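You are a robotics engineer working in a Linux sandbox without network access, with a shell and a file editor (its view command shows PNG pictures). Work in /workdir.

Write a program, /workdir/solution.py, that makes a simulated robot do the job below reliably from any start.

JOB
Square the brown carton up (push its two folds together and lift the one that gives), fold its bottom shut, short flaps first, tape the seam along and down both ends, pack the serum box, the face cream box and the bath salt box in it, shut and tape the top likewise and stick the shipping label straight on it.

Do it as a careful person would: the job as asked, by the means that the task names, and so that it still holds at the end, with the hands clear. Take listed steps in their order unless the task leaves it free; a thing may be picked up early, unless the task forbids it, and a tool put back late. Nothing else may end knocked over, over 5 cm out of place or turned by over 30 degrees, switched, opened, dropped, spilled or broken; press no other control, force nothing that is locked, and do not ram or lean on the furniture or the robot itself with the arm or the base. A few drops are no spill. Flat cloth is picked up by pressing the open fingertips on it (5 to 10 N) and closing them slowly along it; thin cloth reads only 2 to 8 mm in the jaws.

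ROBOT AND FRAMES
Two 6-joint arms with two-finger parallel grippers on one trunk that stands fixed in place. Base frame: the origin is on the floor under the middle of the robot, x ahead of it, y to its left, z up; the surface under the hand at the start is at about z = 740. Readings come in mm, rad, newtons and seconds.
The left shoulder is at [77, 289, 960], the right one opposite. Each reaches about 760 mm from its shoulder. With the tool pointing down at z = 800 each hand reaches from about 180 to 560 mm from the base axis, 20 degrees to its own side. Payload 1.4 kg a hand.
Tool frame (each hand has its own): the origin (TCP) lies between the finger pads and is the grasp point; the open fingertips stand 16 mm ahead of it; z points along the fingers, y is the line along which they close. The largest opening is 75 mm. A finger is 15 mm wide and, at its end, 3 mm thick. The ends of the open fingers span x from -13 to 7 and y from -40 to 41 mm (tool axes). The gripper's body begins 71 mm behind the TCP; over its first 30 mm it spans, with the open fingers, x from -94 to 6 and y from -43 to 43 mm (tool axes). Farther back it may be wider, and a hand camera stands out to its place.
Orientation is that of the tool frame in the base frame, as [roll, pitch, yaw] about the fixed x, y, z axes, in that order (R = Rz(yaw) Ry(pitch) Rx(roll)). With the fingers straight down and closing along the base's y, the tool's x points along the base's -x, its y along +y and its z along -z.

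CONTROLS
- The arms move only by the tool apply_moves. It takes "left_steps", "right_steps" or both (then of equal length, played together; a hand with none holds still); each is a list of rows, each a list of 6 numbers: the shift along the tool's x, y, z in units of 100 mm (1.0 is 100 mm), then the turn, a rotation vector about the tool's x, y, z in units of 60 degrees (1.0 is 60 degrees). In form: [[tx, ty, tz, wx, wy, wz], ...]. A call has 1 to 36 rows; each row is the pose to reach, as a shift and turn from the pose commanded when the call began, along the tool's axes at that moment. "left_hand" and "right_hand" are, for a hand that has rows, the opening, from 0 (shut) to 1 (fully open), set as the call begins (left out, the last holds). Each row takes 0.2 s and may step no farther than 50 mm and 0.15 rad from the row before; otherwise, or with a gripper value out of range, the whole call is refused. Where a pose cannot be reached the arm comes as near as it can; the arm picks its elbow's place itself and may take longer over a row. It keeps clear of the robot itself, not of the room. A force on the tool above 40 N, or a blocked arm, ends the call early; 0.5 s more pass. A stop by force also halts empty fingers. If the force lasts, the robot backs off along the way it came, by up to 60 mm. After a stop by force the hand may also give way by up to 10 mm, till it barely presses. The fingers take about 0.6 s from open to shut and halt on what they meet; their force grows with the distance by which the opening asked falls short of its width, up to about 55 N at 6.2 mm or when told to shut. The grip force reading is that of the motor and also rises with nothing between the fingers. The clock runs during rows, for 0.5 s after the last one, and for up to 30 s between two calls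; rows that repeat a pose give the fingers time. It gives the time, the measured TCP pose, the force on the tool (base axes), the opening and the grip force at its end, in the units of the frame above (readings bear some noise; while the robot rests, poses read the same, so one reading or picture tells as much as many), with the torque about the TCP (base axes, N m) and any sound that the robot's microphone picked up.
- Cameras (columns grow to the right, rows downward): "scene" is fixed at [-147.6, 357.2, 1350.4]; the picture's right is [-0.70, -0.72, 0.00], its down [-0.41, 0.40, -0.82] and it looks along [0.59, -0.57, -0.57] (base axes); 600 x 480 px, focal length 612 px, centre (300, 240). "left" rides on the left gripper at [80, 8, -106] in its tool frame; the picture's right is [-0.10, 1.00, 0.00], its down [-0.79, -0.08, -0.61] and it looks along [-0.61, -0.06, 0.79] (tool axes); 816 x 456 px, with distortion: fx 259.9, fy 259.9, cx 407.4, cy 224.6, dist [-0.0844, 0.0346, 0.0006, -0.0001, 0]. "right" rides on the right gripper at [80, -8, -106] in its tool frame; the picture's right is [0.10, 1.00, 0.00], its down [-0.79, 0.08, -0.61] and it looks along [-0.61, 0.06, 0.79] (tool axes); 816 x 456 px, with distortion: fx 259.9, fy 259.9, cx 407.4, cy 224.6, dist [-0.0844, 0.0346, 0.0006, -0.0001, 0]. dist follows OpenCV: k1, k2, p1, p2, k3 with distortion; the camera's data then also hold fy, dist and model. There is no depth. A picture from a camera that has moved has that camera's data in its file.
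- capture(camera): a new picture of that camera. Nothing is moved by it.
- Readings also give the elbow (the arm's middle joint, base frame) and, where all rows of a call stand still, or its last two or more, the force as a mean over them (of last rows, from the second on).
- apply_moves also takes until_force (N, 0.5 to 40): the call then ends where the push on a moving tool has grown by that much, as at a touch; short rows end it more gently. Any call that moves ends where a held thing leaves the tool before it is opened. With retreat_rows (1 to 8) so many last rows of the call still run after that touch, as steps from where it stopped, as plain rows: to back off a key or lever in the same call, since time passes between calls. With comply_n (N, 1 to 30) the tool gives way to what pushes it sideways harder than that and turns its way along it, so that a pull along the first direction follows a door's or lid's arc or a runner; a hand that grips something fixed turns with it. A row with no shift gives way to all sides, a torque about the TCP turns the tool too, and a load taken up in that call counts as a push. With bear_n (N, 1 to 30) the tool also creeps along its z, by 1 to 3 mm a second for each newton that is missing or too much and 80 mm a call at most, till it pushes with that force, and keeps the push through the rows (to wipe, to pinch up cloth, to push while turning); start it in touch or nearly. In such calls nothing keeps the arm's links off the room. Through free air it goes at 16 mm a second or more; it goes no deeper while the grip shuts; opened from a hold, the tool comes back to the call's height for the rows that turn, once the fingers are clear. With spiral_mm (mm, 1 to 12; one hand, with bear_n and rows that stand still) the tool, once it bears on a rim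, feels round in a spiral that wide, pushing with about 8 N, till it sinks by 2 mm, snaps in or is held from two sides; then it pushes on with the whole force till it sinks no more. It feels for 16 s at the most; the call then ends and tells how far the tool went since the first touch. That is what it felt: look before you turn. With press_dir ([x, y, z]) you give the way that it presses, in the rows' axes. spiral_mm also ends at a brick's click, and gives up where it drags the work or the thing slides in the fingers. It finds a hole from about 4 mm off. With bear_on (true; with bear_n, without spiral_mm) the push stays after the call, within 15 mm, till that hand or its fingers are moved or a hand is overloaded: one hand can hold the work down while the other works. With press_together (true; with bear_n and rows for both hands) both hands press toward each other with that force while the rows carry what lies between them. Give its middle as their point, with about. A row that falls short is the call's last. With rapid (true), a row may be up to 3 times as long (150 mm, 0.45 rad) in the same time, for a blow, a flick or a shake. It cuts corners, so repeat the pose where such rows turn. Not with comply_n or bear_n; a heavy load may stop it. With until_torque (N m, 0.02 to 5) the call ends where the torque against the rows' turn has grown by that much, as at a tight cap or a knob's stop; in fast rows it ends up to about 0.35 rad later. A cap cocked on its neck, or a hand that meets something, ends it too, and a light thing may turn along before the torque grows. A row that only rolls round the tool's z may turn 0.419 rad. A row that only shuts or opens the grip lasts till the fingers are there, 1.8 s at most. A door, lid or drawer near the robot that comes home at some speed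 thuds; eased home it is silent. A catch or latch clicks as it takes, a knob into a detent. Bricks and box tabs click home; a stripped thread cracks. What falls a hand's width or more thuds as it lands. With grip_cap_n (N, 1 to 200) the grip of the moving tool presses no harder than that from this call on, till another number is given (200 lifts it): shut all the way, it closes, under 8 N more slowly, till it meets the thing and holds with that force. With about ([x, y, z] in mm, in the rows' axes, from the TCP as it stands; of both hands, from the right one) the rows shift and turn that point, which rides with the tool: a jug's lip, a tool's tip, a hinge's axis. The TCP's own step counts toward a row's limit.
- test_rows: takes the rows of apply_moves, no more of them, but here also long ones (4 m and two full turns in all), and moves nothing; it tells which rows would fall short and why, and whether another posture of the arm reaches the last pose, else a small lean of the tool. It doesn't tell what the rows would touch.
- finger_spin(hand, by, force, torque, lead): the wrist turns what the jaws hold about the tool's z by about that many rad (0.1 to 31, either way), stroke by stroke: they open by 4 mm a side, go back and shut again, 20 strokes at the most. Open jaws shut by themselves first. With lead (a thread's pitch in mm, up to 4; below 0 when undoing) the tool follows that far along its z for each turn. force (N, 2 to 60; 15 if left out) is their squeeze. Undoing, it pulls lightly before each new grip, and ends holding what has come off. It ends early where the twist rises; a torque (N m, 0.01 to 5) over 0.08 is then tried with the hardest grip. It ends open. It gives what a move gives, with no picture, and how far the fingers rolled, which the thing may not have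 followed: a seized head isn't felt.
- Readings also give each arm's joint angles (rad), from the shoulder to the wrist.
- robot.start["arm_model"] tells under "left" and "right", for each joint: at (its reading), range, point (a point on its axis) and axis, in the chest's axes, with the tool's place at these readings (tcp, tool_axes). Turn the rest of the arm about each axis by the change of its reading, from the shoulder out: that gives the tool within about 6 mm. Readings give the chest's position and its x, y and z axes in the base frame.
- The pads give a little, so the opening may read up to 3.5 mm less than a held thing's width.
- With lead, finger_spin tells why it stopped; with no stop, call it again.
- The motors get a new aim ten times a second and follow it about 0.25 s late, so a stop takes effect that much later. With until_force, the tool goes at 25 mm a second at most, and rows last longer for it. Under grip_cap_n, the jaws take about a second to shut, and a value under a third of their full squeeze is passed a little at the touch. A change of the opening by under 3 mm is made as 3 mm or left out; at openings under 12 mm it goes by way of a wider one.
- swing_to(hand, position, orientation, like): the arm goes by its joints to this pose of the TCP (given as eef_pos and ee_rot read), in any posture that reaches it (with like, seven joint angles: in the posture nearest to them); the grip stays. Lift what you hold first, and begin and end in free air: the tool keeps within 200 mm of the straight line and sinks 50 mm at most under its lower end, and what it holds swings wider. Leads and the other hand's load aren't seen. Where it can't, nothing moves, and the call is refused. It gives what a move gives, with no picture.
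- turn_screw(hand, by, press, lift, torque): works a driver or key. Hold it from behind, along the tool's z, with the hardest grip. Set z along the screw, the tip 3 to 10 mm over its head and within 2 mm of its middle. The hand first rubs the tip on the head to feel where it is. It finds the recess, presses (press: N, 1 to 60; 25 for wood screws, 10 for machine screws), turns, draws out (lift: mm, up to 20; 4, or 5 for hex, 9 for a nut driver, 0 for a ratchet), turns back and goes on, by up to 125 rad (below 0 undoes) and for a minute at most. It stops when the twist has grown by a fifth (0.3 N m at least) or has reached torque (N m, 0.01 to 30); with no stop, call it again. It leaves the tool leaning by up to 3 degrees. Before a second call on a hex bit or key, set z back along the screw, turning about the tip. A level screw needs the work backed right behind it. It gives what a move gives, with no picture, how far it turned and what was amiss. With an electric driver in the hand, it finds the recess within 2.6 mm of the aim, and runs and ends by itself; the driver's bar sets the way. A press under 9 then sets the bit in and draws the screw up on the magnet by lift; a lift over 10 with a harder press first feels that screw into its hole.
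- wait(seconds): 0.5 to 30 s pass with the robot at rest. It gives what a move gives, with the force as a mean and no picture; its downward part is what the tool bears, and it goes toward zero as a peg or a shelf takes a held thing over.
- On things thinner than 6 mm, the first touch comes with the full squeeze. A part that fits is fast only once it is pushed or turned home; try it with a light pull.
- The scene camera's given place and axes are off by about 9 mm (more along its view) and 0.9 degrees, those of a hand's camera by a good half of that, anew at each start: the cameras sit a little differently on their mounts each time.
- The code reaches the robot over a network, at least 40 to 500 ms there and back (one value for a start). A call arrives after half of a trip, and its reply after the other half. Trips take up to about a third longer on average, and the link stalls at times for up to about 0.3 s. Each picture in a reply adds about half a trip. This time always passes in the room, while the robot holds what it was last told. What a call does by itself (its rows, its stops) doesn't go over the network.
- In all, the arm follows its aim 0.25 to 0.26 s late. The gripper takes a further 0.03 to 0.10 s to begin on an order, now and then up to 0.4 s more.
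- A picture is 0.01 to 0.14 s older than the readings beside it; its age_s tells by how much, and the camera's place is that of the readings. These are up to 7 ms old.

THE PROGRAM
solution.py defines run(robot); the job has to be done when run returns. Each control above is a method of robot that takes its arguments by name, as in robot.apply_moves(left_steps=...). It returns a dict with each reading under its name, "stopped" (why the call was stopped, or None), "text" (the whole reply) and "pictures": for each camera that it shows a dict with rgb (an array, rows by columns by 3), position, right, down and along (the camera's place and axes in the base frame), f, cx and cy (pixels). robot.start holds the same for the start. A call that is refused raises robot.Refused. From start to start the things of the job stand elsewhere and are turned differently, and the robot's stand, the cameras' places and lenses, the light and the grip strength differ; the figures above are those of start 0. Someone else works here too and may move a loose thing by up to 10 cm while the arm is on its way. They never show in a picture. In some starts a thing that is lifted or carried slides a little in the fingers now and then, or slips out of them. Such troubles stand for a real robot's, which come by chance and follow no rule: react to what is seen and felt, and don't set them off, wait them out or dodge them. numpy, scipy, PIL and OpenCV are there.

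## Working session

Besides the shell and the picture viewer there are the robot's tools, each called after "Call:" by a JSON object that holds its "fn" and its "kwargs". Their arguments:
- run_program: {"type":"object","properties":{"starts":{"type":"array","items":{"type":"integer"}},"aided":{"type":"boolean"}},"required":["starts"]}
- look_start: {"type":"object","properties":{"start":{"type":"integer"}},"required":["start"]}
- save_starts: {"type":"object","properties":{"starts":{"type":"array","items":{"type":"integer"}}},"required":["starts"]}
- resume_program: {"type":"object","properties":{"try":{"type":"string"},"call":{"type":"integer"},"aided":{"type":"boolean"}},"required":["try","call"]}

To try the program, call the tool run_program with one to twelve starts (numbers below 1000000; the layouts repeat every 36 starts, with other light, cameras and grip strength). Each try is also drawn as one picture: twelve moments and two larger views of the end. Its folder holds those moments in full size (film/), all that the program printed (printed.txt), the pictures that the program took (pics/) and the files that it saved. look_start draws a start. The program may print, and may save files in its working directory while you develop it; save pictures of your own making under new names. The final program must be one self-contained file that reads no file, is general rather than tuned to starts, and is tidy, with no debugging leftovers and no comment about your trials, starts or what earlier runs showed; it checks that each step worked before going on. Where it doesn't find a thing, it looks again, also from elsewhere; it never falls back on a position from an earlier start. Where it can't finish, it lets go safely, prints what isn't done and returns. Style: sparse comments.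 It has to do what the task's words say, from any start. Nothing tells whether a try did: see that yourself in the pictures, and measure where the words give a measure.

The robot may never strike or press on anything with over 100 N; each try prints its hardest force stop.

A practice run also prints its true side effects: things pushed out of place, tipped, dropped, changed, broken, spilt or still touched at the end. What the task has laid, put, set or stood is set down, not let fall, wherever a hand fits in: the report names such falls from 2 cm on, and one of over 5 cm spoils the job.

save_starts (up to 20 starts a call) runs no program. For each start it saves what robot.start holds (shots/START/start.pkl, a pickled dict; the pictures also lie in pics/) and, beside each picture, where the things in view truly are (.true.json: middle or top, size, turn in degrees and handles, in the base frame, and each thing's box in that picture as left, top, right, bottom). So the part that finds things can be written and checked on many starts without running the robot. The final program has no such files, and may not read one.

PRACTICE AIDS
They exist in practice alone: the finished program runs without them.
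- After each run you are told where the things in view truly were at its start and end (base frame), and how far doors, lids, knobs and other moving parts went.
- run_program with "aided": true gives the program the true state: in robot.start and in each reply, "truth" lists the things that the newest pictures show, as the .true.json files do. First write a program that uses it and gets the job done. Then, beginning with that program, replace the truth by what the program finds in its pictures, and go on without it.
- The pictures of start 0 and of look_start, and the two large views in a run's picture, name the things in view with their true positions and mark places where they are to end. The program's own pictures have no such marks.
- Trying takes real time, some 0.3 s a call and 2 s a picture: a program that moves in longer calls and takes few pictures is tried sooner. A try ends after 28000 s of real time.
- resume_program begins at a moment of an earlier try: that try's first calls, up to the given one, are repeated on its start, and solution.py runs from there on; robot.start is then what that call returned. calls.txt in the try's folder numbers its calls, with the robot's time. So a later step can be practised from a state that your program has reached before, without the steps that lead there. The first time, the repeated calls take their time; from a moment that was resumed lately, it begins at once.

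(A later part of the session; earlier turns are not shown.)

```bash
cd /workdir; cat lib/b2_cam.py lib/b3_find.py
```

```text
from b_motion import *


# ---------------------------------------------------------------- the hand cameras

def nudge(x):
    return pose(x[:3], Rotation.from_rotvec(x[3:6]).as_matrix())


def pick_pixels(image, uv):
    flat = uv.reshape(len(uv), -1, 2).astype(np.float32)
    return cv2.remap(image, flat, None, cv2.INTER_LINEAR).reshape(uv.shape[:-1] + image.shape[2:])


class View:
    """A hand camera's picture, with the arms as they stood."""

    def __init__(self, picture, arm, other, opening=None):
        self.rgb, self.arm, self.q, self.opening = picture["rgb"], arm, arm.q, arm.opening if opening is None else opening
        self.log = (2048 * cv2.GaussianBlur(np.log(self.rgb + np.float32(8)), (0, 0), 0.8)).astype(np.int16)
        self.K = np.array([[picture["f"], 0, picture["cx"]], [0, picture.get("fy", picture["f"]), picture["cy"]], [0, 0, 1.0]])
        self.dist = np.array(picture.get("dist", np.zeros(5)), float)
        self.blockers, self.outlines = other.balls(other.q) if other else [], False
        self.place(arm.at @ arm.mount)

    def place(self, T):
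        """Sets the camera's pose and masks both hands."""
        self.T, self.eye = T, T[:3, 3]
        mask = np.zeros(self.rgb.shape[:2], np.uint8)
        outer = hand_balls(self.opening)[:22, :3]
        B = np.r_[outer, np.clip(outer, [-99, -self.opening / 2, -99], [99, self.opening / 2, 99])]
        for part in (B[0::2], B[1::2], grid_of((-92, 8), (-42, 42), (-64, -105))):
            cv2.fillConvexPoly(mask, cv2.convexHull(self.pixels(put(inv(self.arm.mount), part)).astype(np.int32)), 1)
        for *centre, radius in self.blockers:
            ray = put(inv(T), centre)
            if ray[2] > max(radius + 15, 0.4 * np.linalg.norm(ray)):
                rim = ray + (radius + 10) * heading(np.arange(0, 360, 45)) @ frame(ray, Y + 0.01).T
                cv2.fillConvexPoly(mask, self.pixels(rim).astype(np.int32), 1)
        mask[[0, -1]] = mask[:, [0, -1]] = 1
        self.free = 1 - cv2.dilate(mask, np.ones((9, 9)))

    def pixels(self, local):
        n = np.clip(local[..., :2] / np.maximum(local[..., 2:], 1e-3), -3, 3)
        r2 = dot(n, n)[..., None]
        k1, k2, p1, p2, _ = self.dist
        n = n * (1 + k1 * r2 + k2 * r2 * r2 + 2 * (n @ [p2, p1])[..., None]) + r2 * [p2, p1]
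        return n * self.K.diagonal()[:2] + self.K[:2, 2]

    def project(self, P):
        return self.pixels((P - self.eye) @ self.T[:3, :3])

    def local_rays(self, uv):
        n = cv2.undistortPointsIter(np.asarray(uv, float).reshape(-1, 1, 2), self.K, self.dist, None, None, (3, 20, 1e-6))
        return unit(np.c_[n.reshape(-1, 2), np.ones(len(n))])

    def filtered(self, kind):
        """The view without dark print ("plain"), or with colour alone ("tint"), which shows only outlines."""
        view = copy.copy(self)
        if kind == "plain":
            view.log = cv2.morphologyEx(self.log, cv2.MORPH_CLOSE, cv2.getStructuringElement(cv2.MORPH_ELLIPSE, (9, 9)))
        if kind == "tint":
            view.log, view.outlines = cv2.transform(self.log, 1.5 * np.eye(3) - 0.5), True
        return view

    def colours(self, uv):
        return pick_pixels(self.log, uv) / np.float32(2048)

    def shows(self, P, solids=(), own=()):
        """Which points lie in the picture and behind neither a hand nor a solid."""
        seen = (pick_pixels(self.free, self.project(P)) > 0) & ((P - self.eye) @ self.T[:3, 2] > 20)
        for i, (T, half) in enumerate([*own, *solids]):
            eye, way = put(inv(T), self.eye), (P - self.eye) @ T[:3, :3] + 1e-9
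            ends = np.sort([(-half - eye) / way, (half - eye) / way], 0)
            first, last = ends[0].max(-1), ends[1].min(-1)
            behind = (first > 1 - 6 / np.linalg.norm(way, axis=-1)) & (i >= len(own) or not self.outlines)
            seen &= (first > last) | (last < 0) | behind
        return seen

    def edges_near(self, P, D, reach):
        """For pieces P +- D of a model's edges: the likeliest edge pixel within reach mm, its normal and strength."""
        uv, along = self.project(P), (self.project(P + D) - self.project(P - D)) / 2
        normal = unit(along[:, ::-1] * [-1, 1] + 1e-9)
        across = np.maximum(reach * self.K[0, 0] / np.linalg.norm(P - self.eye, axis=1), 2.5)[:, None] * np.linspace(-1, 1, 25)
        grid = uv[:, None, None] + across[..., None, None] * normal[:, None, None] + np.linspace(-0.8, 0.8, 5)[:, None] * along[:, None, None]
        step = np.linalg.norm((self.colours(grid + normal[:, None, None]) - self.colours(grid - normal[:, None, None])).mean(2), axis=-1)
        before, here, after = step[:, :-2], step[:, 1:-1], step[:, 2:]
        worth = (here >= before) * (here > after) * here / (here + 0.12)
        k, rows = np.argmax(worth * np.exp(-0.7 * np.linspace(-1, 1, 23) ** 2), 1), np.arange(len(P))
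        peak = np.clip(0.5 * (before - after) / np.minimum(before + after - 2 * here, -1e-6), -1, 1)[rows, k]
        return uv + ((k - 11 + peak) * across[:, 13])[:, None] * normal, normal, worth[rows, k]

    def from_above(self, xs, ys, z, solids=()):
        """The picture on a level plane, as (red, blue, brightness) against the table's colour, and where it is valid."""
        P = np.stack(np.broadcast_arrays(xs[:, None], ys[None], z), -1).astype(np.float32)
        steep = self.eye[2] - z > 0.4 * np.linalg.norm(P - self.eye, axis=-1)
        colour = (self.colours(self.project(P)) - self.arm.wood) @ np.array([[1, 0, 0], [-1, -1, 1], [0, 1, 0]], np.float32)
        return colour, self.shows(P, solids) & steep


def features(view):
    grey = cv2.cvtColor(view.rgb, cv2.COLOR_RGB2GRAY)
    hands = cv2.dilate(1 - view.free[8:-8, 8:-8], np.ones((83, 83))) & (view.rgb[8:-8, 8:-8, 0] < 92)
    free = view.free & (1 - cv2.dilate(np.pad(hands, 8), np.ones((9, 9))))
    points, codes = cv2.SIFT_create(1500, contrastThreshold=0.01, edgeThreshold=12).detectAndCompute(grey, free)
    return view.local_rays([k.pt for k in points]), np.sqrt(codes / codes.sum(1, keepdims=True))


def skewness(a, b, t):
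    """By what angle rays a and b, from eyes t apart, miss each other, and its weight."""
    at, bt = np.cross(a, t), np.cross(b, t)
    weight = 1 / np.sqrt(dot(at, at) + dot(bt, bt) + 100.0)
    return dot(a, bt) * weight, weight


def meeting(a, b, t):
    """How far along the rays a and b they come nearest."""
    c = dot(a, b)
    return np.stack([dot(a, t) - c * dot(b, t), c * dot(a, t) - dot(b, t)]) / np.maximum(1 - c * c, 1e-6)


class Calibration:
    """Joint offsets, arm bases and camera mounts, from features that the views share."""

    SPREAD = np.r_[[0.035] * 6, 8, 8, 8, 0.01, 0.01, 1e-4, 7, 7, 7, 0.01, 0.01, 0.01]
    SLACK = np.r_[[0.7] * 3, [0.0015] * 3]

    def __init__(self, views):
        self.views, self.features = views, [features(v) for v in views]
        self.x = np.zeros(36 + 6 * len(views))
        self.spread = np.r_[self.SPREAD, self.SPREAD, np.tile(self.SLACK, len(views))]

    def arm_model(self, hand, x):
        x, at = x[18 * HANDS.index(hand):][:18], pose(root(hand))
        return at @ nudge(x[6:12]) @ inv(at), x[:6], nominal_mount(hand) @ nudge(x[12:])

    def poses(self, x):
        model = {h: self.arm_model(h, x) for h in HANDS}
        T = np.array([model[v.arm.hand][0] @ fk(v.arm.hand, v.q + model[v.arm.hand][1]) @ model[v.arm.hand][2] for v in self.views])
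        slack = x[36:].reshape(-1, 6)
        return pose(T[:, :3, 3] + slack[:, :3], Rotation.from_rotvec(slack[:, 3:]).as_matrix() @ T[:, :3, :3])

    def match(self, gate, ratio):
        T, found = self.poses(self.x), []
        for i, j in itertools.combinations(range(len(T)), 2):
            (a, A), (b, B) = self.features[i], self.features[j]
            like = A @ B.T
            k = like.argmax(1)
            rows = np.arange(len(k))
            mutual, best = like.argmax(0)[k] == rows, like[rows, k]
            like[rows, k] = 0
            a, b = a, b[k]
            wa, wb, t = a @ T[i, :3, :3].T, b @ T[j, :3, :3].T, T[j, :3, 3] - T[i, :3, 3]
            far = meeting(wa, wb, t)
            keep = mutual & (1 - best < ratio ** 2 * (1 - like.max(1))) & (np.abs(skewness(wa, wb, t)[0]) < gate)
            keep &= ((far > 60) & (far < 2500)).all(0) | (dot(wa, wb) > np.cos(gate))
            found.append(np.c_[np.tile([i, j], (keep.sum(), 1)), a[keep], b[keep]])
        found = np.concatenate(found)
        self.i, self.j, self.a, self.b = found[:, 0].astype(int), found[:, 1].astype(int), found[:, 2:5], found[:, 5:]

    def rays(self, T):
        return spun(T[self.i], self.a), spun(T[self.j], self.b), T[self.j, :3, 3] - T[self.i, :3, 3]

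    def step(self, scale):
        T, n = self.poses(self.x), len(self.views)
        a, b, t = self.rays(T)
        self.miss, weight = skewness(a, b, t)
        shift = np.cross(a, b)
        J = np.zeros((len(a), n, 6))
        rows = np.arange(len(a))
        J[rows, self.i] = np.c_[-shift, np.cross(a, np.cross(b, t))] * weight[:, None]
        J[rows, self.j] = np.c_[shift, np.cross(b, np.cross(t, a))] * weight[:, None]
        trust = 1 / (1 + (self.miss / scale) ** 2) / max(scale, 0.004)
        J = J.reshape(len(a), -1) * trust[:, None]
        moved = np.array([self.poses(self.x + 1e-5 * e) for e in np.eye(len(self.x))[:36]])
        D = np.concatenate([moved[..., :3, 3] - T[:, :3, 3], rotvec(moved[..., :3, :3] @ np.swapaxes(T[:, :3, :3], 1, 2))], -1)
        D = np.r_[D.reshape(36, -1) / 1e-5, np.eye(6 * n)]
        self.x -= np.linalg.solve(D @ (J.T @ J) @ D.T + np.diag(self.spread ** -2), D @ (J.T @ (self.miss * trust)) + self.x / self.spread ** 2)

    def solve(self):
        self.match(0.2, 0.75)
        for scale in np.geomspace(0.06, 0.003, 16):
            self.step(scale)
        self.match(0.012, 0.85)
        for scale in (0.005, 0.004, 0.003, 0.003, 0.002, 0.002):
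            self.step(scale)

    def apply(self, level=np.eye(4)):
        """Hands the result, moved by level, to the arms and views. Gives the points that were seen well."""
        T = level @ self.poses(self.x)
        for view, camera in zip(self.views, T):
            base, view.arm.offset, view.arm.mount = self.arm_model(view.arm.hand, self.x)
            view.arm.base = level @ base
            view.place(camera)
        a, b, t = self.rays(T)
        far = meeting(a, b, t)
        good = (np.abs(self.miss) < 0.003) & (far.min(0) > 60) & (far.max(0) < 3000 * np.linalg.norm(np.cross(a, b), axis=1))
        return (T[self.i, :3, 3] + far[0][:, None] * a)[good]
from b2_cam import *


# ---------------------------------------------------------------- finding things

TINTS = dict(teal=(-0.72, 0.2), pink=(0.16, 0.33), yellow=(-0.04, -0.47), white=(-0.15, 0.22), red=(0.69, 0.2))


def placed(p, z=TABLE):
    p = np.asarray(p, float)
    return pose(p[..., :3] * [1, 1, 0] + z * Z, rot(Z, p[..., 2]))


def loop(points):
    return np.stack([points, np.roll(points, 1, 0)], 1)


def rectangle(x0, x1, y0, y1, z):
    return loop(np.array([[x0, y0, z], [x1, y0, z], [x1, y1, z], [x0, y1, z]], float))


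def circle(x, y, z, radius):
    return loop([x, y, z] + radius / 0.987 * heading(np.arange(0, 360, 22.5)))


def block(x0, x1, y0, y1, z0, z1):
    """The edges and the solid of a cuboid."""
    top, foot = rectangle(x0, x1, y0, y1, z1), rectangle(x0, x1, y0, y1, z0)
    low, high = np.array([x0, y0, z0]), np.array([x1, y1, z1])
    return np.r_[top, np.stack([top[:, 0], foot[:, 0]], 1), foot], box((low + high) / 2, np.eye(3), (high - low) / 2 - 0.5)


def patch(tint, weight, xs, ys, z):
    return [(tint, weight / len(xs) / len(ys), x, y, z) for x in xs for y in ys]


def carried(T, edges, solids):
    return put(T, edges), [(T @ S, half) for S, half in solids]


class Shape:
    """A rigid thing on the table: its edges, its solids and its coloured patches. Its state is (x, y, yaw)."""

    spread = np.array([30.0, 30, 20])

    def __init__(self, edges, solids=(), patches=(), period=360, look=None):
        self.edges, self.solids, self.patches, self.period, self.look = np.array(edges, float), solids, patches, period, look

    def model(self, p):
        return carried(placed(p), self.edges, self.solids)


def pieces(edges, counts=None):
    """Edges cut into pieces: their middles, their half vectors, and how many each edge gave."""
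    way = edges[:, 1] - edges[:, 0]
    counts = np.ceil(np.linalg.norm(way, axis=1) / 22).astype(int) if counts is None else counts
    edge = np.repeat(np.arange(len(edges)), counts)
    at = (np.arange(len(edge)) - (np.cumsum(counts) - counts)[edge] + 0.5) / counts[edge]
    return edges[edge, 0] + at[:, None] * way[edge], (way / counts[:, None] / 2)[edge], counts


def fit(views, model, p, spread, solids=(), reaches=(12, 8, 5, 3.5), faint=0.0):
    """Moves a model's edges onto those in the pictures that are more than faint. Gives its state, the share that was found, and their number."""
    start = p = np.array(p, float)
    counts = pieces(model(p)[0])[2]
    for reach in reaches:
        edges, own = model(p)
        P, D, _ = pieces(edges, counts)
        moved = np.array([pieces(model(p + 0.01 * e)[0], counts)[0] for e in np.diag(spread)])
        rows = []
        for v in views:
            seen = v.shows(P, solids, own)
            if seen.any():
                at, normal, worth = v.edges_near(P[seen], D[seen], reach)
                mm = np.linalg.norm(P[seen] - v.eye, axis=1) / v.K[0, 0]
                miss = dot(v.project(P[seen]) - at, normal) * mm
                slope = (dot(v.project(moved[:, seen]) - at, normal) * mm - miss) / 0.01
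                rows.append(np.c_[miss, np.maximum(worth - faint, 0), np.hypot(0.7 * mm, 1.0), slope.T])
        if not rows:
            return start, 0.0, 0
        rows = np.concatenate(rows)
        (miss, worth, noise), J, step = rows[:, :3].T, rows[:, 3:], np.zeros(len(p))
        for _ in range(5):
            weight = worth / noise ** 2 / (1 + ((miss + J @ step) / (0.3 * reach)) ** 2) ** 2
            step = -np.linalg.solve(J.T * weight @ J + np.eye(len(p)), J.T @ (weight * miss) + (p - start) / spread)
        p = p + step * spread
    found = np.minimum(worth / 0.4, 1) * np.exp(-0.5 * ((miss + J @ step) / noise) ** 2)
    return p, found.mean(), len(found)


def top_view(views, xs, ys, z, tints=()):
    """Means over the views, on a level plane: each tint's likelihood, and the edges as (cos, sin) of twice their angle."""
    total, count = 0.0, 0.0
    for v in views:
        colour, valid = v.from_above(xs, ys, z)
        gx, gy = np.gradient(colour, axis=(0, 1))
        strength = np.sqrt(dot(gx, gx) + dot(gy, gy))
        layers = [k / (strength + 1e-3) / (strength + 0.04) for k in (dot(gx, gx) - dot(gy, gy), 2 * dot(gx, gy))]
        for tint in tints:
            off = np.maximum(colour[..., 2] + 0.8, 0) / 2 if tint == "dark" else np.linalg.norm(colour[..., :2] - np.float32(TINTS[tint]), axis=-1)
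            layers.append(np.exp(-0.5 * (off / 0.13) ** 2))
        total, count = total + np.array(layers) * valid, count + valid
    return [cv2.GaussianBlur(k.astype(np.float32), (0, 0), 1.5) for k in total / (count + 0.3)]


def search(views, shape, p, span, turn, best=3):
    """The likeliest states of a shape within span mm (in x and y) and turn degrees of p."""
    edges, solids = shape.model(p)
    P, D, _ = pieces(put(inv(placed(p)), edges))
    level = np.abs(unit(D)[:, 2]) < 0.1
    if isinstance(shape, Shape):
        level &= P[:, 2] > P[:, 2].max() - 12
    else:
        level &= np.any([v.shows(put(placed(p), P), solids) for v in views], 0)
    P, normal = P[level], np.arctan2(D[level, 0], -D[level, 1])
    tints = sorted({t[0] for t in shape.patches})
    spots = np.r_[P, np.reshape([t[2:] for t in shape.patches], (-1, 3))]
    heights = spots[:, 2].max() - 10 * np.round((spots[:, 2].max() - spots[:, 2]) / 10 - 0.25)
    res, size = 2.5, np.linalg.norm(spots[:, :2], axis=1).max(initial=0)
    border, (nx, ny) = int(size / res) + 2, (np.broadcast_to(span, 2) / res).astype(int)
    xs, ys = (p[i] + res * np.arange(-n - border, n + border + 1) for i, n in enumerate((nx, ny)))
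    maps = {z: top_view(views, xs, ys, TABLE + z, tints) for z in set(heights)}
    turn = min(turn, shape.period / 2)
    yaws = p[2] + np.linspace(-turn, turn, 2 * int(np.radians(turn) * size / 7) + 3)
    score = np.zeros((len(yaws), 2 * nx + 1, 2 * ny + 1), np.float16)
    for k, yaw in enumerate(yaws):
        cells = np.round(spots @ rot(Z, yaw).T / res).astype(int) + border
        terms = [[(0, np.cos(a) / len(P)), (1, np.sin(a) / len(P))] for a in 2 * (normal + np.radians(yaw))]
        terms += [[(2 + tints.index(t[0]), t[1])] for t in shape.patches]
        score[k] = sum(np.float32(weight) * maps[z][layer][i:i + 2 * nx + 1, j:j + 2 * ny + 1]
                       for (i, j, _), z, term in zip(cells, heights, terms) for layer, weight in term)
    found = []
    for _ in range(best):
        k, i, j = np.unravel_index(score.argmax(), score.shape)
        found.append((np.r_[xs[i + border], ys[j + border], yaws[k], p[3:]], float(score[k, i, j])))
        score[np.abs(wrap(yaws - yaws[k], shape.period)) < 12, max(i - 5, 0):i + 6, max(j - 5, 0):j + 7] = -1
    return found


SIZES = {"serum box": np.array([110.0, 38, 38]), "bath salt box": np.array([85.0, 50, 32]), "face cream box": np.array([56.0, 56, 41])}


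def box_shape(name, tint):
    a, b, h = SIZES[name] * [0.5, 0.5, 1]
    edges, solid = block(-a, a, -b, b, 0, h)
    patches = patch(tint, 1, np.linspace(6 - a, a - 6, 6), np.linspace(6 - b, b - 6, 4), h)
    patches += patch(tint, -0.5, [-a - 22, a + 22], [-b, 0, b], h) + patch(tint, -0.5, [-a, 0, a], [-b - 22, b + 22], h)
    return Shape(edges, [solid], patches, 90 if a == b else 180, "tint")


def flat_shape():
    edges = [[[260, -50, 12], [260, 50, 12]], [[-110, -50, 5], [-110, 50, 5]]]
    for s in (-1, 1):
        edges += [[[44, 126 * s, 12], [256, 126 * s, 12]], [[-106, 122 * s, 5], [36, 122 * s, 11]], [[43, 55 * s, 12], [43, 124 * s, 12]],
                  [[37, 55 * s, 11], [37, 120 * s, 11]], [[257, 55 * s, 12], [257, 124 * s, 12]], [[-107, 55 * s, 5], [-107, 120 * s, 5]]]
    return Shape(edges)


def gun_shape():
    edges, solid = block(-152, -32.5, -28.5, -6, 12.5, 45.5)
    patches = patch("red", 0.6, [18, 37, 56], [-11, 8, 27], 52) + patch("red", 0.6, range(-145, -35, 15), [-25, -9], 29)
    return Shape(np.r_[circle(37.3, 7.8, 52, 37), circle(37.3, 7.8, 52, 54), edges], [solid],
                 patches + patch("red", -0.5, range(-145, -35, 15), [-45, 11], 29), 360, "tint")


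def label_shape(z=75, dark=0.3):
    """Its x points from the free end into the dark feeder."""
    patches = patch("white", 1 - dark, range(-50, 51, 20), [-33, -11, 11, 33], z) + patch("dark", dark, range(-15, 16, 15), [-48, 48], z)
    return Shape(rectangle(-57, 57, -38, 38, z), [], patches, 180, "plain")


SHAPES = {"flat carton": flat_shape(), "gun": gun_shape(), "label": label_shape(), "serum box": box_shape("serum box", "teal"),
          "bath salt box": box_shape("bath salt box", "yellow"), "face cream box": box_shape("face cream box", "pink")}

SURVEY = np.radians([[-18, 8, 90, 77, 88, -18], [48, -7, 147, 45, 145, -54], [15, 44, 69, 69, 125, -108], [19, 2, 125, 33, 59, -100],
                     [-53, 3, 141, 49, 27, 103], [5, 43, 74, 64, 55, 109], [27, -7, 155, -26, 88, 99], [3, 14, 80, 64, 91, 3],
                     [28, 17, 79, 73, 96, 28]])
OUTLINES = {"flat carton": ([75, 0, 6], [185, 126, 6]), "gun": ([0, 0, 28], [155, 65, 28]), "label": ([14, 0, 38], [74, 60, 38]),
            **{name: (size * Z / 2, size / 2) for name, size in SIZES.items()}}


def outline(name, p):
    middle, half = OUTLINES[name]
    return placed(p) @ pose(middle), np.array(half, float)


def find(views, name, near, span, turn, solids=()):
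    """A thing's state, and how well the pictures bear it out."""
    shape = SHAPES[name]
    plain = [v.filtered(shape.look) for v in views]
    p, score = search(views if shape.look == "tint" else plain, shape, np.array(near, float), span, turn, 1)[0]
    p, share, count = max((fit(plain, shape.model, p + d * Z, shape.spread, solids, (10, 7, 5, 3.5)) for d in (0, -4, 4)), key=lambda f: f[1])
    if name == "label":
        p[2] = wrap(p[2], 180)
    return p, share, count, score


def balance(views):
    """Takes each camera's colour of the table."""
    xs, ys = np.arange(300, 700, 10.0), np.arange(-500, 200, 10.0)
    for arm in {v.arm for v in views}:
        seen = [colour[valid] for colour, valid in (v.from_above(xs, ys, TABLE) for v in views if v.arm is arm)]
        red, blue, green = np.median([np.median(c, 0) for c in seen if len(c) > 100], 0)
        arm.wood = arm.wood + np.float32([red + green, green, blue + green])


def levelling(views, places):
    """The move of the whole calibration that puts the things on a level table at its height."""
    tilt = lambda x: pose([450, -150, TABLE + x[0]], rot(X, x[1]) @ rot(Y, x[2])) @ pose([-450, 150, -TABLE])

    def model(x):
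        edges, solids = zip(*(SHAPES[name].model(p) for name, p in zip(places, x[3:].reshape(-1, 3))))
        return carried(tilt(x), np.concatenate(edges), itertools.chain(*solids))

    x = fit(views, model, np.r_[0, 0, 0, np.ravel(list(places.values()))], np.r_[8, 0.6, 0.6, [10] * 3 * len(places)], (), (10, 7, 5, 3.5, 3.5))[0]
    return inv(tilt(x))


def front_edge(views):
    """The x of the table's edge toward the robot."""
    xs, ys = np.arange(120, 380, 2.0), np.arange(-600, 300, 2.0)
    across = top_view(views, xs, ys, TABLE)[0]
    slopes = np.linspace(-0.06, 0.06, 25)
    score = np.array([pick_pixels(across, np.stack(np.broadcast_arrays(np.arange(len(ys)), np.arange(len(xs))[:, None] + k * ys / 2), -1)).mean(1) for k in slopes])
    return xs[score.max(0).argmax()]


def clutter(views, cloud, known, edge):
    """Boxes round whatever else stands on the table."""
    res = 5.0
    xs, ys = np.arange(edge + 20, 1000, res), np.arange(-750, 600, res)
    tiles = [v.from_above(xs, ys, TABLE + 10, [(T, half * [1.1, 1.1, 2.2]) for T, half in known]) for v in views]
    odd = sum(valid * (np.linalg.norm(c[..., :2], axis=-1) > 0.13) for c, valid in tiles) / (sum(valid for _, valid in tiles) + 1) > 0.55
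    cells = np.stack(np.broadcast_arrays(xs[:, None], ys[None], TABLE + 5, 25.0), -1)[..., None, :]
    odd = cv2.morphologyEx((odd & (clearance(cells, known) > 0)).astype(np.uint8), cv2.MORPH_OPEN, np.ones((3, 3)))
    count, labels = cv2.connectedComponents(cv2.morphologyEx(odd, cv2.MORPH_CLOSE, np.ones((5, 5))))
    boxes = []
    for k in range(1, count):
        if (labels == k).sum() * res ** 2 > 9000:
            (x, y), size, yaw = cv2.minAreaRect(cells[labels == k][:, 0, :2].astype(np.float32))
            T, half = box([x, y, TABLE], rot(Z, yaw), np.r_[np.array(size) / 2 + 5, 400])
            heights = cloud[box_gap(np.c_[cloud, 0 * cloud[:, 0]], T, half) < 0, 2] - TABLE
            half[2] = max(90, 1.3 * np.percentile(heights, 90) if len(heights) > 20 else 0)
            boxes.append((T, half))
    return boxes
```

```bash
cd /workdir; cat lib/b4_carton.py lib/b5_look.py
```

```text
from b3_find import *


# ---------------------------------------------------------------- the carton

ON_FLAPS, ON_BOTTOM = TABLE + 177, TABLE + 103


class Carton:
    """The carton standing on the table. Its upper flaps are L, R (short) and F, B (long); 0 is upright, 90 shut."""

    period, patches, faint = 180, (), 0.42
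    spread = np.array([20.0, 20, 10, 3, 8, 8, 8, 8])

    def __init__(self, place, rim, **angles):
        self.rim, self.state = rim, np.r_[place[:3], 0.0, [angles.get(k, 0.0) for k in "LRFB"]]

    @property
    def state(self):
        return np.r_[self.centre, self.yaw, self.shear, [self.angle[k] for k in "LRFB"]]

    @state.setter
    def state(self, p):
        self.centre, self.yaw, self.shear, self.angle = np.array(p[:2], float), p[2], p[3], dict(zip("LRFB", p[4:]))
        self.u, self.v, self.across = heading(self.yaw), heading(self.yaw + 90), heading(self.yaw + 90 - self.shear)

    def at(self, state):
        other = copy.copy(self)
        other.state = state
        return other

    def variants(self):
        """The carton as it may be if the last step has gone otherwise."""
        usual = np.array([(0, 0, -6, -6), (90, 90, -10, -10), (90, 90, -10, 42), (90, 90, 42, 42)])
        return [self.at(np.r_[self.state[:3], 0, angles]) for angles in usual if np.abs(angles - self.state[4:]).sum() > 25]

    def merit(self, views):
        """What speaks for this state, apart from its edges."""
        return 0.0

    def point(self, u, v, up=0.0):
        return np.r_[self.centre, self.rim + up] + u * self.u + v * self.v

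    def hinge(self, name):
        """Middle of the hinge, the way out, and half the hinge's length."""
        sign = 1 if name in "RB" else -1
        if name in "LR":
            return self.point(111.7 * sign, 0, -4), sign * heading(self.yaw - self.shear), 73
        return self.point(0, 0) + 76.7 * sign * self.across, sign * self.v, 110

    def flap_axes(self, name, angle):
        """Direction from the hinge to the free edge, and the outer normal."""
        out, a = self.hinge(name)[1], np.radians(np.asarray(angle, float))[..., None]
        return np.cos(a) * Z - np.sin(a) * out, np.cos(a) * out + np.sin(a) * Z

    def flap(self, name, angle=None):
        at, _, half = self.hinge(name)
        d, n = self.flap_axes(name, self.angle[name] if angle is None else angle)
        return box(at + 37.5 * d, frame(n, d), [37.5, half, 2])

    def flap_grasp(self, name, angle, along, radius, skew, flip):
        """Tool poses that pinch a long flap; at a skew of 0 they come over its edge, at -90 from its end at L."""
        (d, n), s = self.flap_axes(name, angle), np.radians(skew)[:, None]
        z = -np.cos(s) * d - np.sin(s) * self.u
        at = self.hinge(name)[0] + np.multiply.outer(along, self.u) + np.multiply.outer(radius, d)
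        return pose(at, frame(z, flip[:, None] * np.cross(n, z)))

    def wall(self, name):
        at, out, half = self.hinge(name)
        height = (at[2] - TABLE) / 2
        return box(at - height * Z, frame(out, Z), [height, half + 2, 2])

    def parts(self, but=""):
        return [self.wall(k) for k in "LRFB"] + [self.flap(k) for k in "LRFB" if k not in but]

    def bulk(self):
        top = self.rim + 75 * max(np.cos(np.radians(min(self.angle[k], 90))) for k in "LRFB")
        return [box(np.r_[self.centre, (top + TABLE) / 2], rot(Z, self.yaw), [113.5, 78.5, (top - TABLE) / 2])] + \
            [self.flap(k) for k in "LRFB" if self.angle[k] < -4]

    def flap_edges(self, name, angle):
        at, out, half = self.hinge(name)
        d, n = self.flap_axes(name, angle)
        a, b = (at + 0.5 * n + s * (half - 2) * np.cross(Z, out) for s in (-1, 1))
        return [[a + 76 * d, b + 76 * d], [a + 6 * d, a + 76 * d], [b + 6 * d, b + 76 * d], [a + out, b + out]]

    def model(self, p):
        c = self.at(p)
        edges = [edge for k in "LRFB" for edge in c.flap_edges(k, c.angle[k])[:3 + (self.angle[k] > 25)]]
        feet = np.array([c.point(0, 0, TABLE + 1 - c.rim) + 113 * a * c.u + 78 * b * c.across for a, b in ((1, 1), (1, -1), (-1, -1), (-1, 1))])
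        return np.r_[edges, loop(feet), np.stack([feet, feet + (c.rim - TABLE - 4) * Z], 1)], c.parts()


class Sealed(Carton):
    """The standing carton with its upper flaps taped shut."""

    faint = 0.2

    def __init__(self, place, rim):
        super().__init__(place, rim, **dict.fromkeys("LRFB", 90.0))

    def variants(self):
        return []

    def model(self, p):
        edges, solid = block(-113, 113, -78, 78, 1, self.rim - TABLE + 1)
        return carried(placed(p), edges, [solid])

    def merit(self, views):
        return 0.25 * np.nan_to_num(self.tape_shares(views)[0])

    def tape_shares(self, views):
        """How much of the seam, and of the end walls below it, shows the tape's colour; nan where they are not seen."""
        lines = [[self.point(u, 0, 1) for u in range(-100, 101, 10)]]
        lines += [[self.point(114 * s, 0, -down) for down in range(10, 41, 6)] for s in (-1, 1)]
        shares = []
        for line in lines:
            P, marks = np.array(line)[:, None] + np.array([-62, -50, -6, 0, 6, 50, 62])[:, None] * self.v, []
            for v in views:
                seen, blue = v.shows(P, self.model(self.state)[1]).all(1), v.colours(v.project(P)) @ [-1, 0, 1]
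                if np.linalg.norm(v.project(P[0, 3]) - v.project(P[-1, 3])) > 7:
                    marks += list(np.sort(blue[seen][:, [0, 1, 5, 6]])[:, 1] - blue[seen, 2:5].mean(1) > 0.2)
            shares.append(np.mean(marks) if len(marks) > 3 else np.nan)
        return np.array(shares)


class Lying(Carton):
    """The carton on its wall F, with its upper flaps toward the robot. Its centre is that of this wall."""

    def variants(self):
        return [self.at(np.r_[self.state[:3], shear, 0, 0, 0, 0]) for shear in (0, 18, 36, 54) if self.rim == ON_FLAPS and abs(shear - self.shear) > 8]

    def bulk(self):
        depth = self.rim - TABLE - 50.5
        lean = 78 * np.sin(np.radians(self.shear))
        return [box(np.r_[self.centre, TABLE + 79] + (depth - 126) / 2 * self.v + lean * self.u, rot(Z, self.yaw),
                    [113.5 + abs(lean), (depth + 126) / 2, 79])]

    def model(self, p):
        laid = pose(78.5 * heading(90 - p[3])[[0, 2, 1]], rot(X, 90)) @ pose([0, 0, 50.5 - self.rim])
        return carried(placed(p) @ laid, *super().model(np.r_[0, 0, 0, p[3:]]))


def support(views, edges, solids, others):
    """How much the pictures speak for each of several sets of edges, which are cut up alike."""
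    counts = pieces(edges[0])[2]
    P, D = (np.concatenate(part) for part in zip(*(pieces(e, counts)[:2] for e in edges)))
    total = np.zeros(len(P))
    for v in views:
        seen = v.shows(P, others, solids)
        if seen.any():
            at, normal, worth = v.edges_near(P[seen], D[seen], 5)
            miss = dot(v.project(P[seen]) - at, normal) * np.linalg.norm(P[seen] - v.eye, axis=1) / v.K[0, 0]
            total[seen] += np.clip((worth - Carton.faint) / 0.45, 0, 1) * np.exp(-0.5 * (miss / 3) ** 2) - 0.27
    return total.reshape(len(edges), -1).sum(1)


def follow(views, carton, span, turn, others=()):
    """The carton as the pictures show it near its last state, the share of its edges that was found, and their number."""
    refit = lambda c, p, *reaches: fit(views, c.model, p, c.spread, others, reaches, c.faint)
    last, angles = carton.state, np.arange(-34.0, 106, 2)
    starts = [last] + [p for p, _ in search(views, carton, last, span, turn)]
    carton = carton.at(max((refit(carton, p, 12, 8, 5) for p in starts), key=lambda f: f[1] + carton.at(f[0]).merit(views))[0])
    for k in "FBLR" if type(carton) is Carton else "":
        worth = support(views, np.array([carton.flap_edges(k, a)[:3] for a in angles]), carton.parts(k), others)
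        carton.angle[k] = angles[np.argmax(worth - np.minimum(0.1 * np.abs(angles - last[4 + "LRFB".index(k)]), 3))]
    p, share, count = refit(carton, carton.state, 8, 6, 5, 3.5)
    return carton.at(p), share + 0.5 * carton.at(p).merit(views), count
from b4_carton import *


# ---------------------------------------------------------------- looking

SIGHTLINES = orientations(-Z, 60, 10)
GAZES = frame([[0, -0.45, 1]] + [[s * x, y, 1] for x, y in ((0.4, -0.35), (0.75, -0.2), (0.9, 0.05)) for s in (-1, 1)], X)
UNSEEN = [box([600, 0, TABLE], np.eye(3), [430, 1200, 100]), box([900, 0, 900], np.eye(3), [280, 1200, 200])]


def is_sure(name, share, count, score):
    return count > 8 and share > 0.38 and score > (0.22 if name == "flat carton" else 0.6)


def strayed(p, last, period=360):
    return np.linalg.norm(p[:2] - last[:2]) + 1.5 * abs(wrap(p[2] - last[2], period))


class Finder(Mover):
    def __init__(self, robot):
        super().__init__(robot)
        self.places, self.clutter, self.carton, self.edge = {}, [], None, 150.0

    def things(self, *but):
        return self.clutter + [outline(name, p) for name, p in self.places.items() if name not in but]

    def room(self, *but):
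        return TOP + self.things(*but)

    def around(self, *but):
        return self.room(*but) + (self.carton.bulk() if self.carton else [])

    def reach(self, hand, T, opening=None):
        """One hand goes to T while the other makes way."""
        self.travel(self.around(), {} if opening is None else {hand: opening}, **{hand: T, OTHER[hand]: resting_pose(OTHER[hand])})

    def look(self, *hands):
        return [View(self.call("capture", camera=h)["pictures"][h], self.arms[h], self.arms[OTHER[h]]) for h in hands]

    def survey(self):
        """Looks the table over with both hands, calibrates the arms on these pictures and finds the things."""
        views = [View(self.robot.start["pictures"][h], self.arms[h], self.arms[OTHER[h]]) for h in HANDS]
        for q in SURVEY:
            self.travel(UNSEEN, **{h: fk(h, q) for h in HANDS})
            views += self.look(*HANDS)
        calibration = Calibration(views)
        calibration.solve()
        calibration.apply()
        balance(views)
        found = {name: find(views, name, [450, -150, 0], (260, 560), 180) for name in SHAPES}
        cloud = calibration.apply(levelling(views, {name: f[0] for name, f in found.items() if name != "label" and f[1] > 0.25}))
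        found = {name: find(views, name, f[0], 15, 5) for name, f in found.items()}
        self.places = {name: f[0] for name, f in found.items()}
        self.edge = front_edge(views)
        self.clutter = clutter(views, cloud, self.things(), self.edge)
        self.surveyed(found, views)  #D
        for name, (_, *marks) in found.items():
            if not is_sure(name, *marks):
                self.locate(name)

    def viewpoint(self, hand, points, other, rise, swing):
        """A pose from which the hand's camera sees the points past its shut fingers, from rise degrees up."""
        arm, middle = self.arms[hand], points.mean(0)
        lens = View(self.robot.start["pictures"][hand], arm, None, 0.0)
        far = 1.7 * np.linalg.norm(points - middle, axis=1).max() + 60
        cameras = np.concatenate([pose(middle - k * far * SIGHTLINES[:, :, 2], SIGHTLINES @ gaze.T) for k in (0.8, 1.0, 1.25) for gaze in GAZES])
        w = Ways(arm, (cameras @ inv(arm.mount))[:, None])
        T = cameras[w.index]
        seen = pick_pixels(cv2.erode(lens.free, np.ones((15, 15))), lens.pixels((points - T[:, None, :3, 3]) @ T[:, :3, :3])).mean(1)
        wanted = heading(bearing(root(hand) - middle) + swing) * np.cos(np.radians(rise)) + np.sin(np.radians(rise)) * Z
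        side = T[:, :3, 3] - middle
        w.bonus += 4 * seen + 5 * unit(side) @ wanted - np.linalg.norm(side, axis=1) / far
        w.margins["reach"] = w.margins["reach"] + 0.4
        w.margins["other"] = (ball_gap(w.prune(1500).balls[:, 0], other) - 30) / 45
        return w.clear("room", self.around(), 35).best()[0]

    def sight(self, points, hands=HANDS, rise=62.0, swings=(0, 0)):
        """Pictures of the points from above, each hand's from a side that is swung round from its own."""
        goals = {h: resting_pose(h) for h in HANDS}
        for h in hands:
            other = self.arms[OTHER[h]]
            goals[h] = self.viewpoint(h, points, other.balls(other.solve(goals[other.hand])[0], 0.0), rise, swings[HANDS.index(h)])
        self.travel(self.around(), dict.fromkeys(hands, 0), **goals)
        return self.look(*hands)

    def spot(self, name, views, span, turn=180):
        """Whether the pictures show a thing near its last place; if so, its place is renewed."""
        p, *marks = find(views, name, self.places[name], span, turn, self.carton.bulk() if self.carton else ())
        p, marks = self.spotted(name, views, span, turn, p, marks)  #D
        if is_sure(name, *marks):
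            self.places[name] = p
        return is_sure(name, *marks)

    def glimpse(self, name, *hands):
        """Whether hands that are close to a thing see it in its place."""
        views = self.look(*hands)
        p, *marks = find(views, name, self.places[name], 50, 14, self.carton.bulk() if self.carton else ())
        self.spotted(name, views, 50, 14, p, marks, True)  #D
        there = strayed(p, self.places[name], SHAPES[name].period) < 20 and marks[0] > 0.4
        if there and name != "flat carton":
            self.places[name] = p
        return there

    def locate(self, name):
        y = self.places[name][1]
        hands = HANDS if abs(y) < 350 else ["left" if y > 0 else "right"]
        for span, rise, swing in ((130, 68, 0), (200, 75, 60), (400, 55, -40)):
            if self.spot(name, self.sight(corners(*outline(name, self.places[name]), span / 3), hands, rise, (swing, -swing)), span):
                return self.places[name]
        raise Failed(f"the {name} is not to be seen")

    def approach(self, name, go, hands, slack=12.0):
        """Goes to a thing and makes sure that it still lies there."""
        last = self.places[name]
        go()
        if not self.glimpse(name, *hands):
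            if strayed(self.locate(name), last, SHAPES[name].period) > slack:
                raise Moved(f"the {name} has moved")
            go()

    def likeliest(self, views, guesses, span, turn):
        fits = []
        for guess in guesses:
            fits.append(follow(views, guess, span, turn, self.things()))
            if fits[-1][1] > 0.47:
                break
        return self.tracked(views, span, turn, fits)  #D
        return max(fits, key=lambda f: f[1])

    def track(self, *others, rise=62, swings=(0, 0)):
        """Renews the carton's state; others are further ways in which it may have come to rest. Gives the pictures."""
        c, views = self.carton, []
        for span, turn, least, *side in ((110, 25, 0.43, rise, swings), (140, 45, 0.39, 70, (50, -50)), (200, 90, 0.35, 52, (-30, 30))):
            views += self.sight(corners(*c.bulk()[0], span / 5), HANDS, *side)
            found, share, count = self.likeliest(views, [c, *others, *c.variants()], span, turn)
            if share > least and count > 40:
                self.carton = found
                return views
        raise Failed("the carton is not to be seen")

    def approach_carton(self, go, hands):
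        """Goes to the carton and makes sure that it still stands there."""
        c = self.carton
        go()
        views = self.look(*hands)
        p, share, count = fit(views, c.model, c.state, c.spread, self.things(), (12, 8, 5, 3.5), c.faint)
        self.confirmed(views, p, share, count)  #D
        if count > 12 and (share < 0.4 or count > 25 and strayed(p, c.state) > 11):
            self.track()
            if strayed(self.carton.state, c.state) > 9:
                raise Moved("the carton has moved")
            self.carton = c
            go()

    def withdraw(self):
        """Takes the empty hands back from whatever they touch."""
        free = [arm for arm in self.arms.values() if not len(arm.held)]
        for back in (0, 45):
            with contextlib.suppress(Stopped):
                goals = {arm.hand: arm.at @ pose([0, 0, -back]) for arm in free}
                goals = {h: shifted(T, 0.4 * back * Z) for h, T in goals.items() if self.arms[h].solve(shifted(T, 0.4 * back * Z))[1] > 0.02}
                grips = {arm.hand: min(arm.opening + 14, 75) for arm in free if not back}
                if goals or grips:
                    self.go(mm=15, rows=3, grips=grips, options=dict(grip_cap_n=200), **goals)

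    def persist(self, act, review, done=None, tries=4):
        """Repeats act, and after it review, until done (or until act runs through)."""
        for _ in range(tries):
            if done and done():
                return
            try:
                act()
                if not done:
                    return
            except Moved as why:
                trace('MOVED', str(why))  #D
                continue
            except Failed as why:
                trace('RETRY', str(why))  #D
                self.withdraw()
            try:
                review()
            except Stopped as why:
                trace('AGAIN', str(why))  #D
                self.withdraw()
                review()
        if not (done and done()):
            raise Failed("it did not work in several tries")
```

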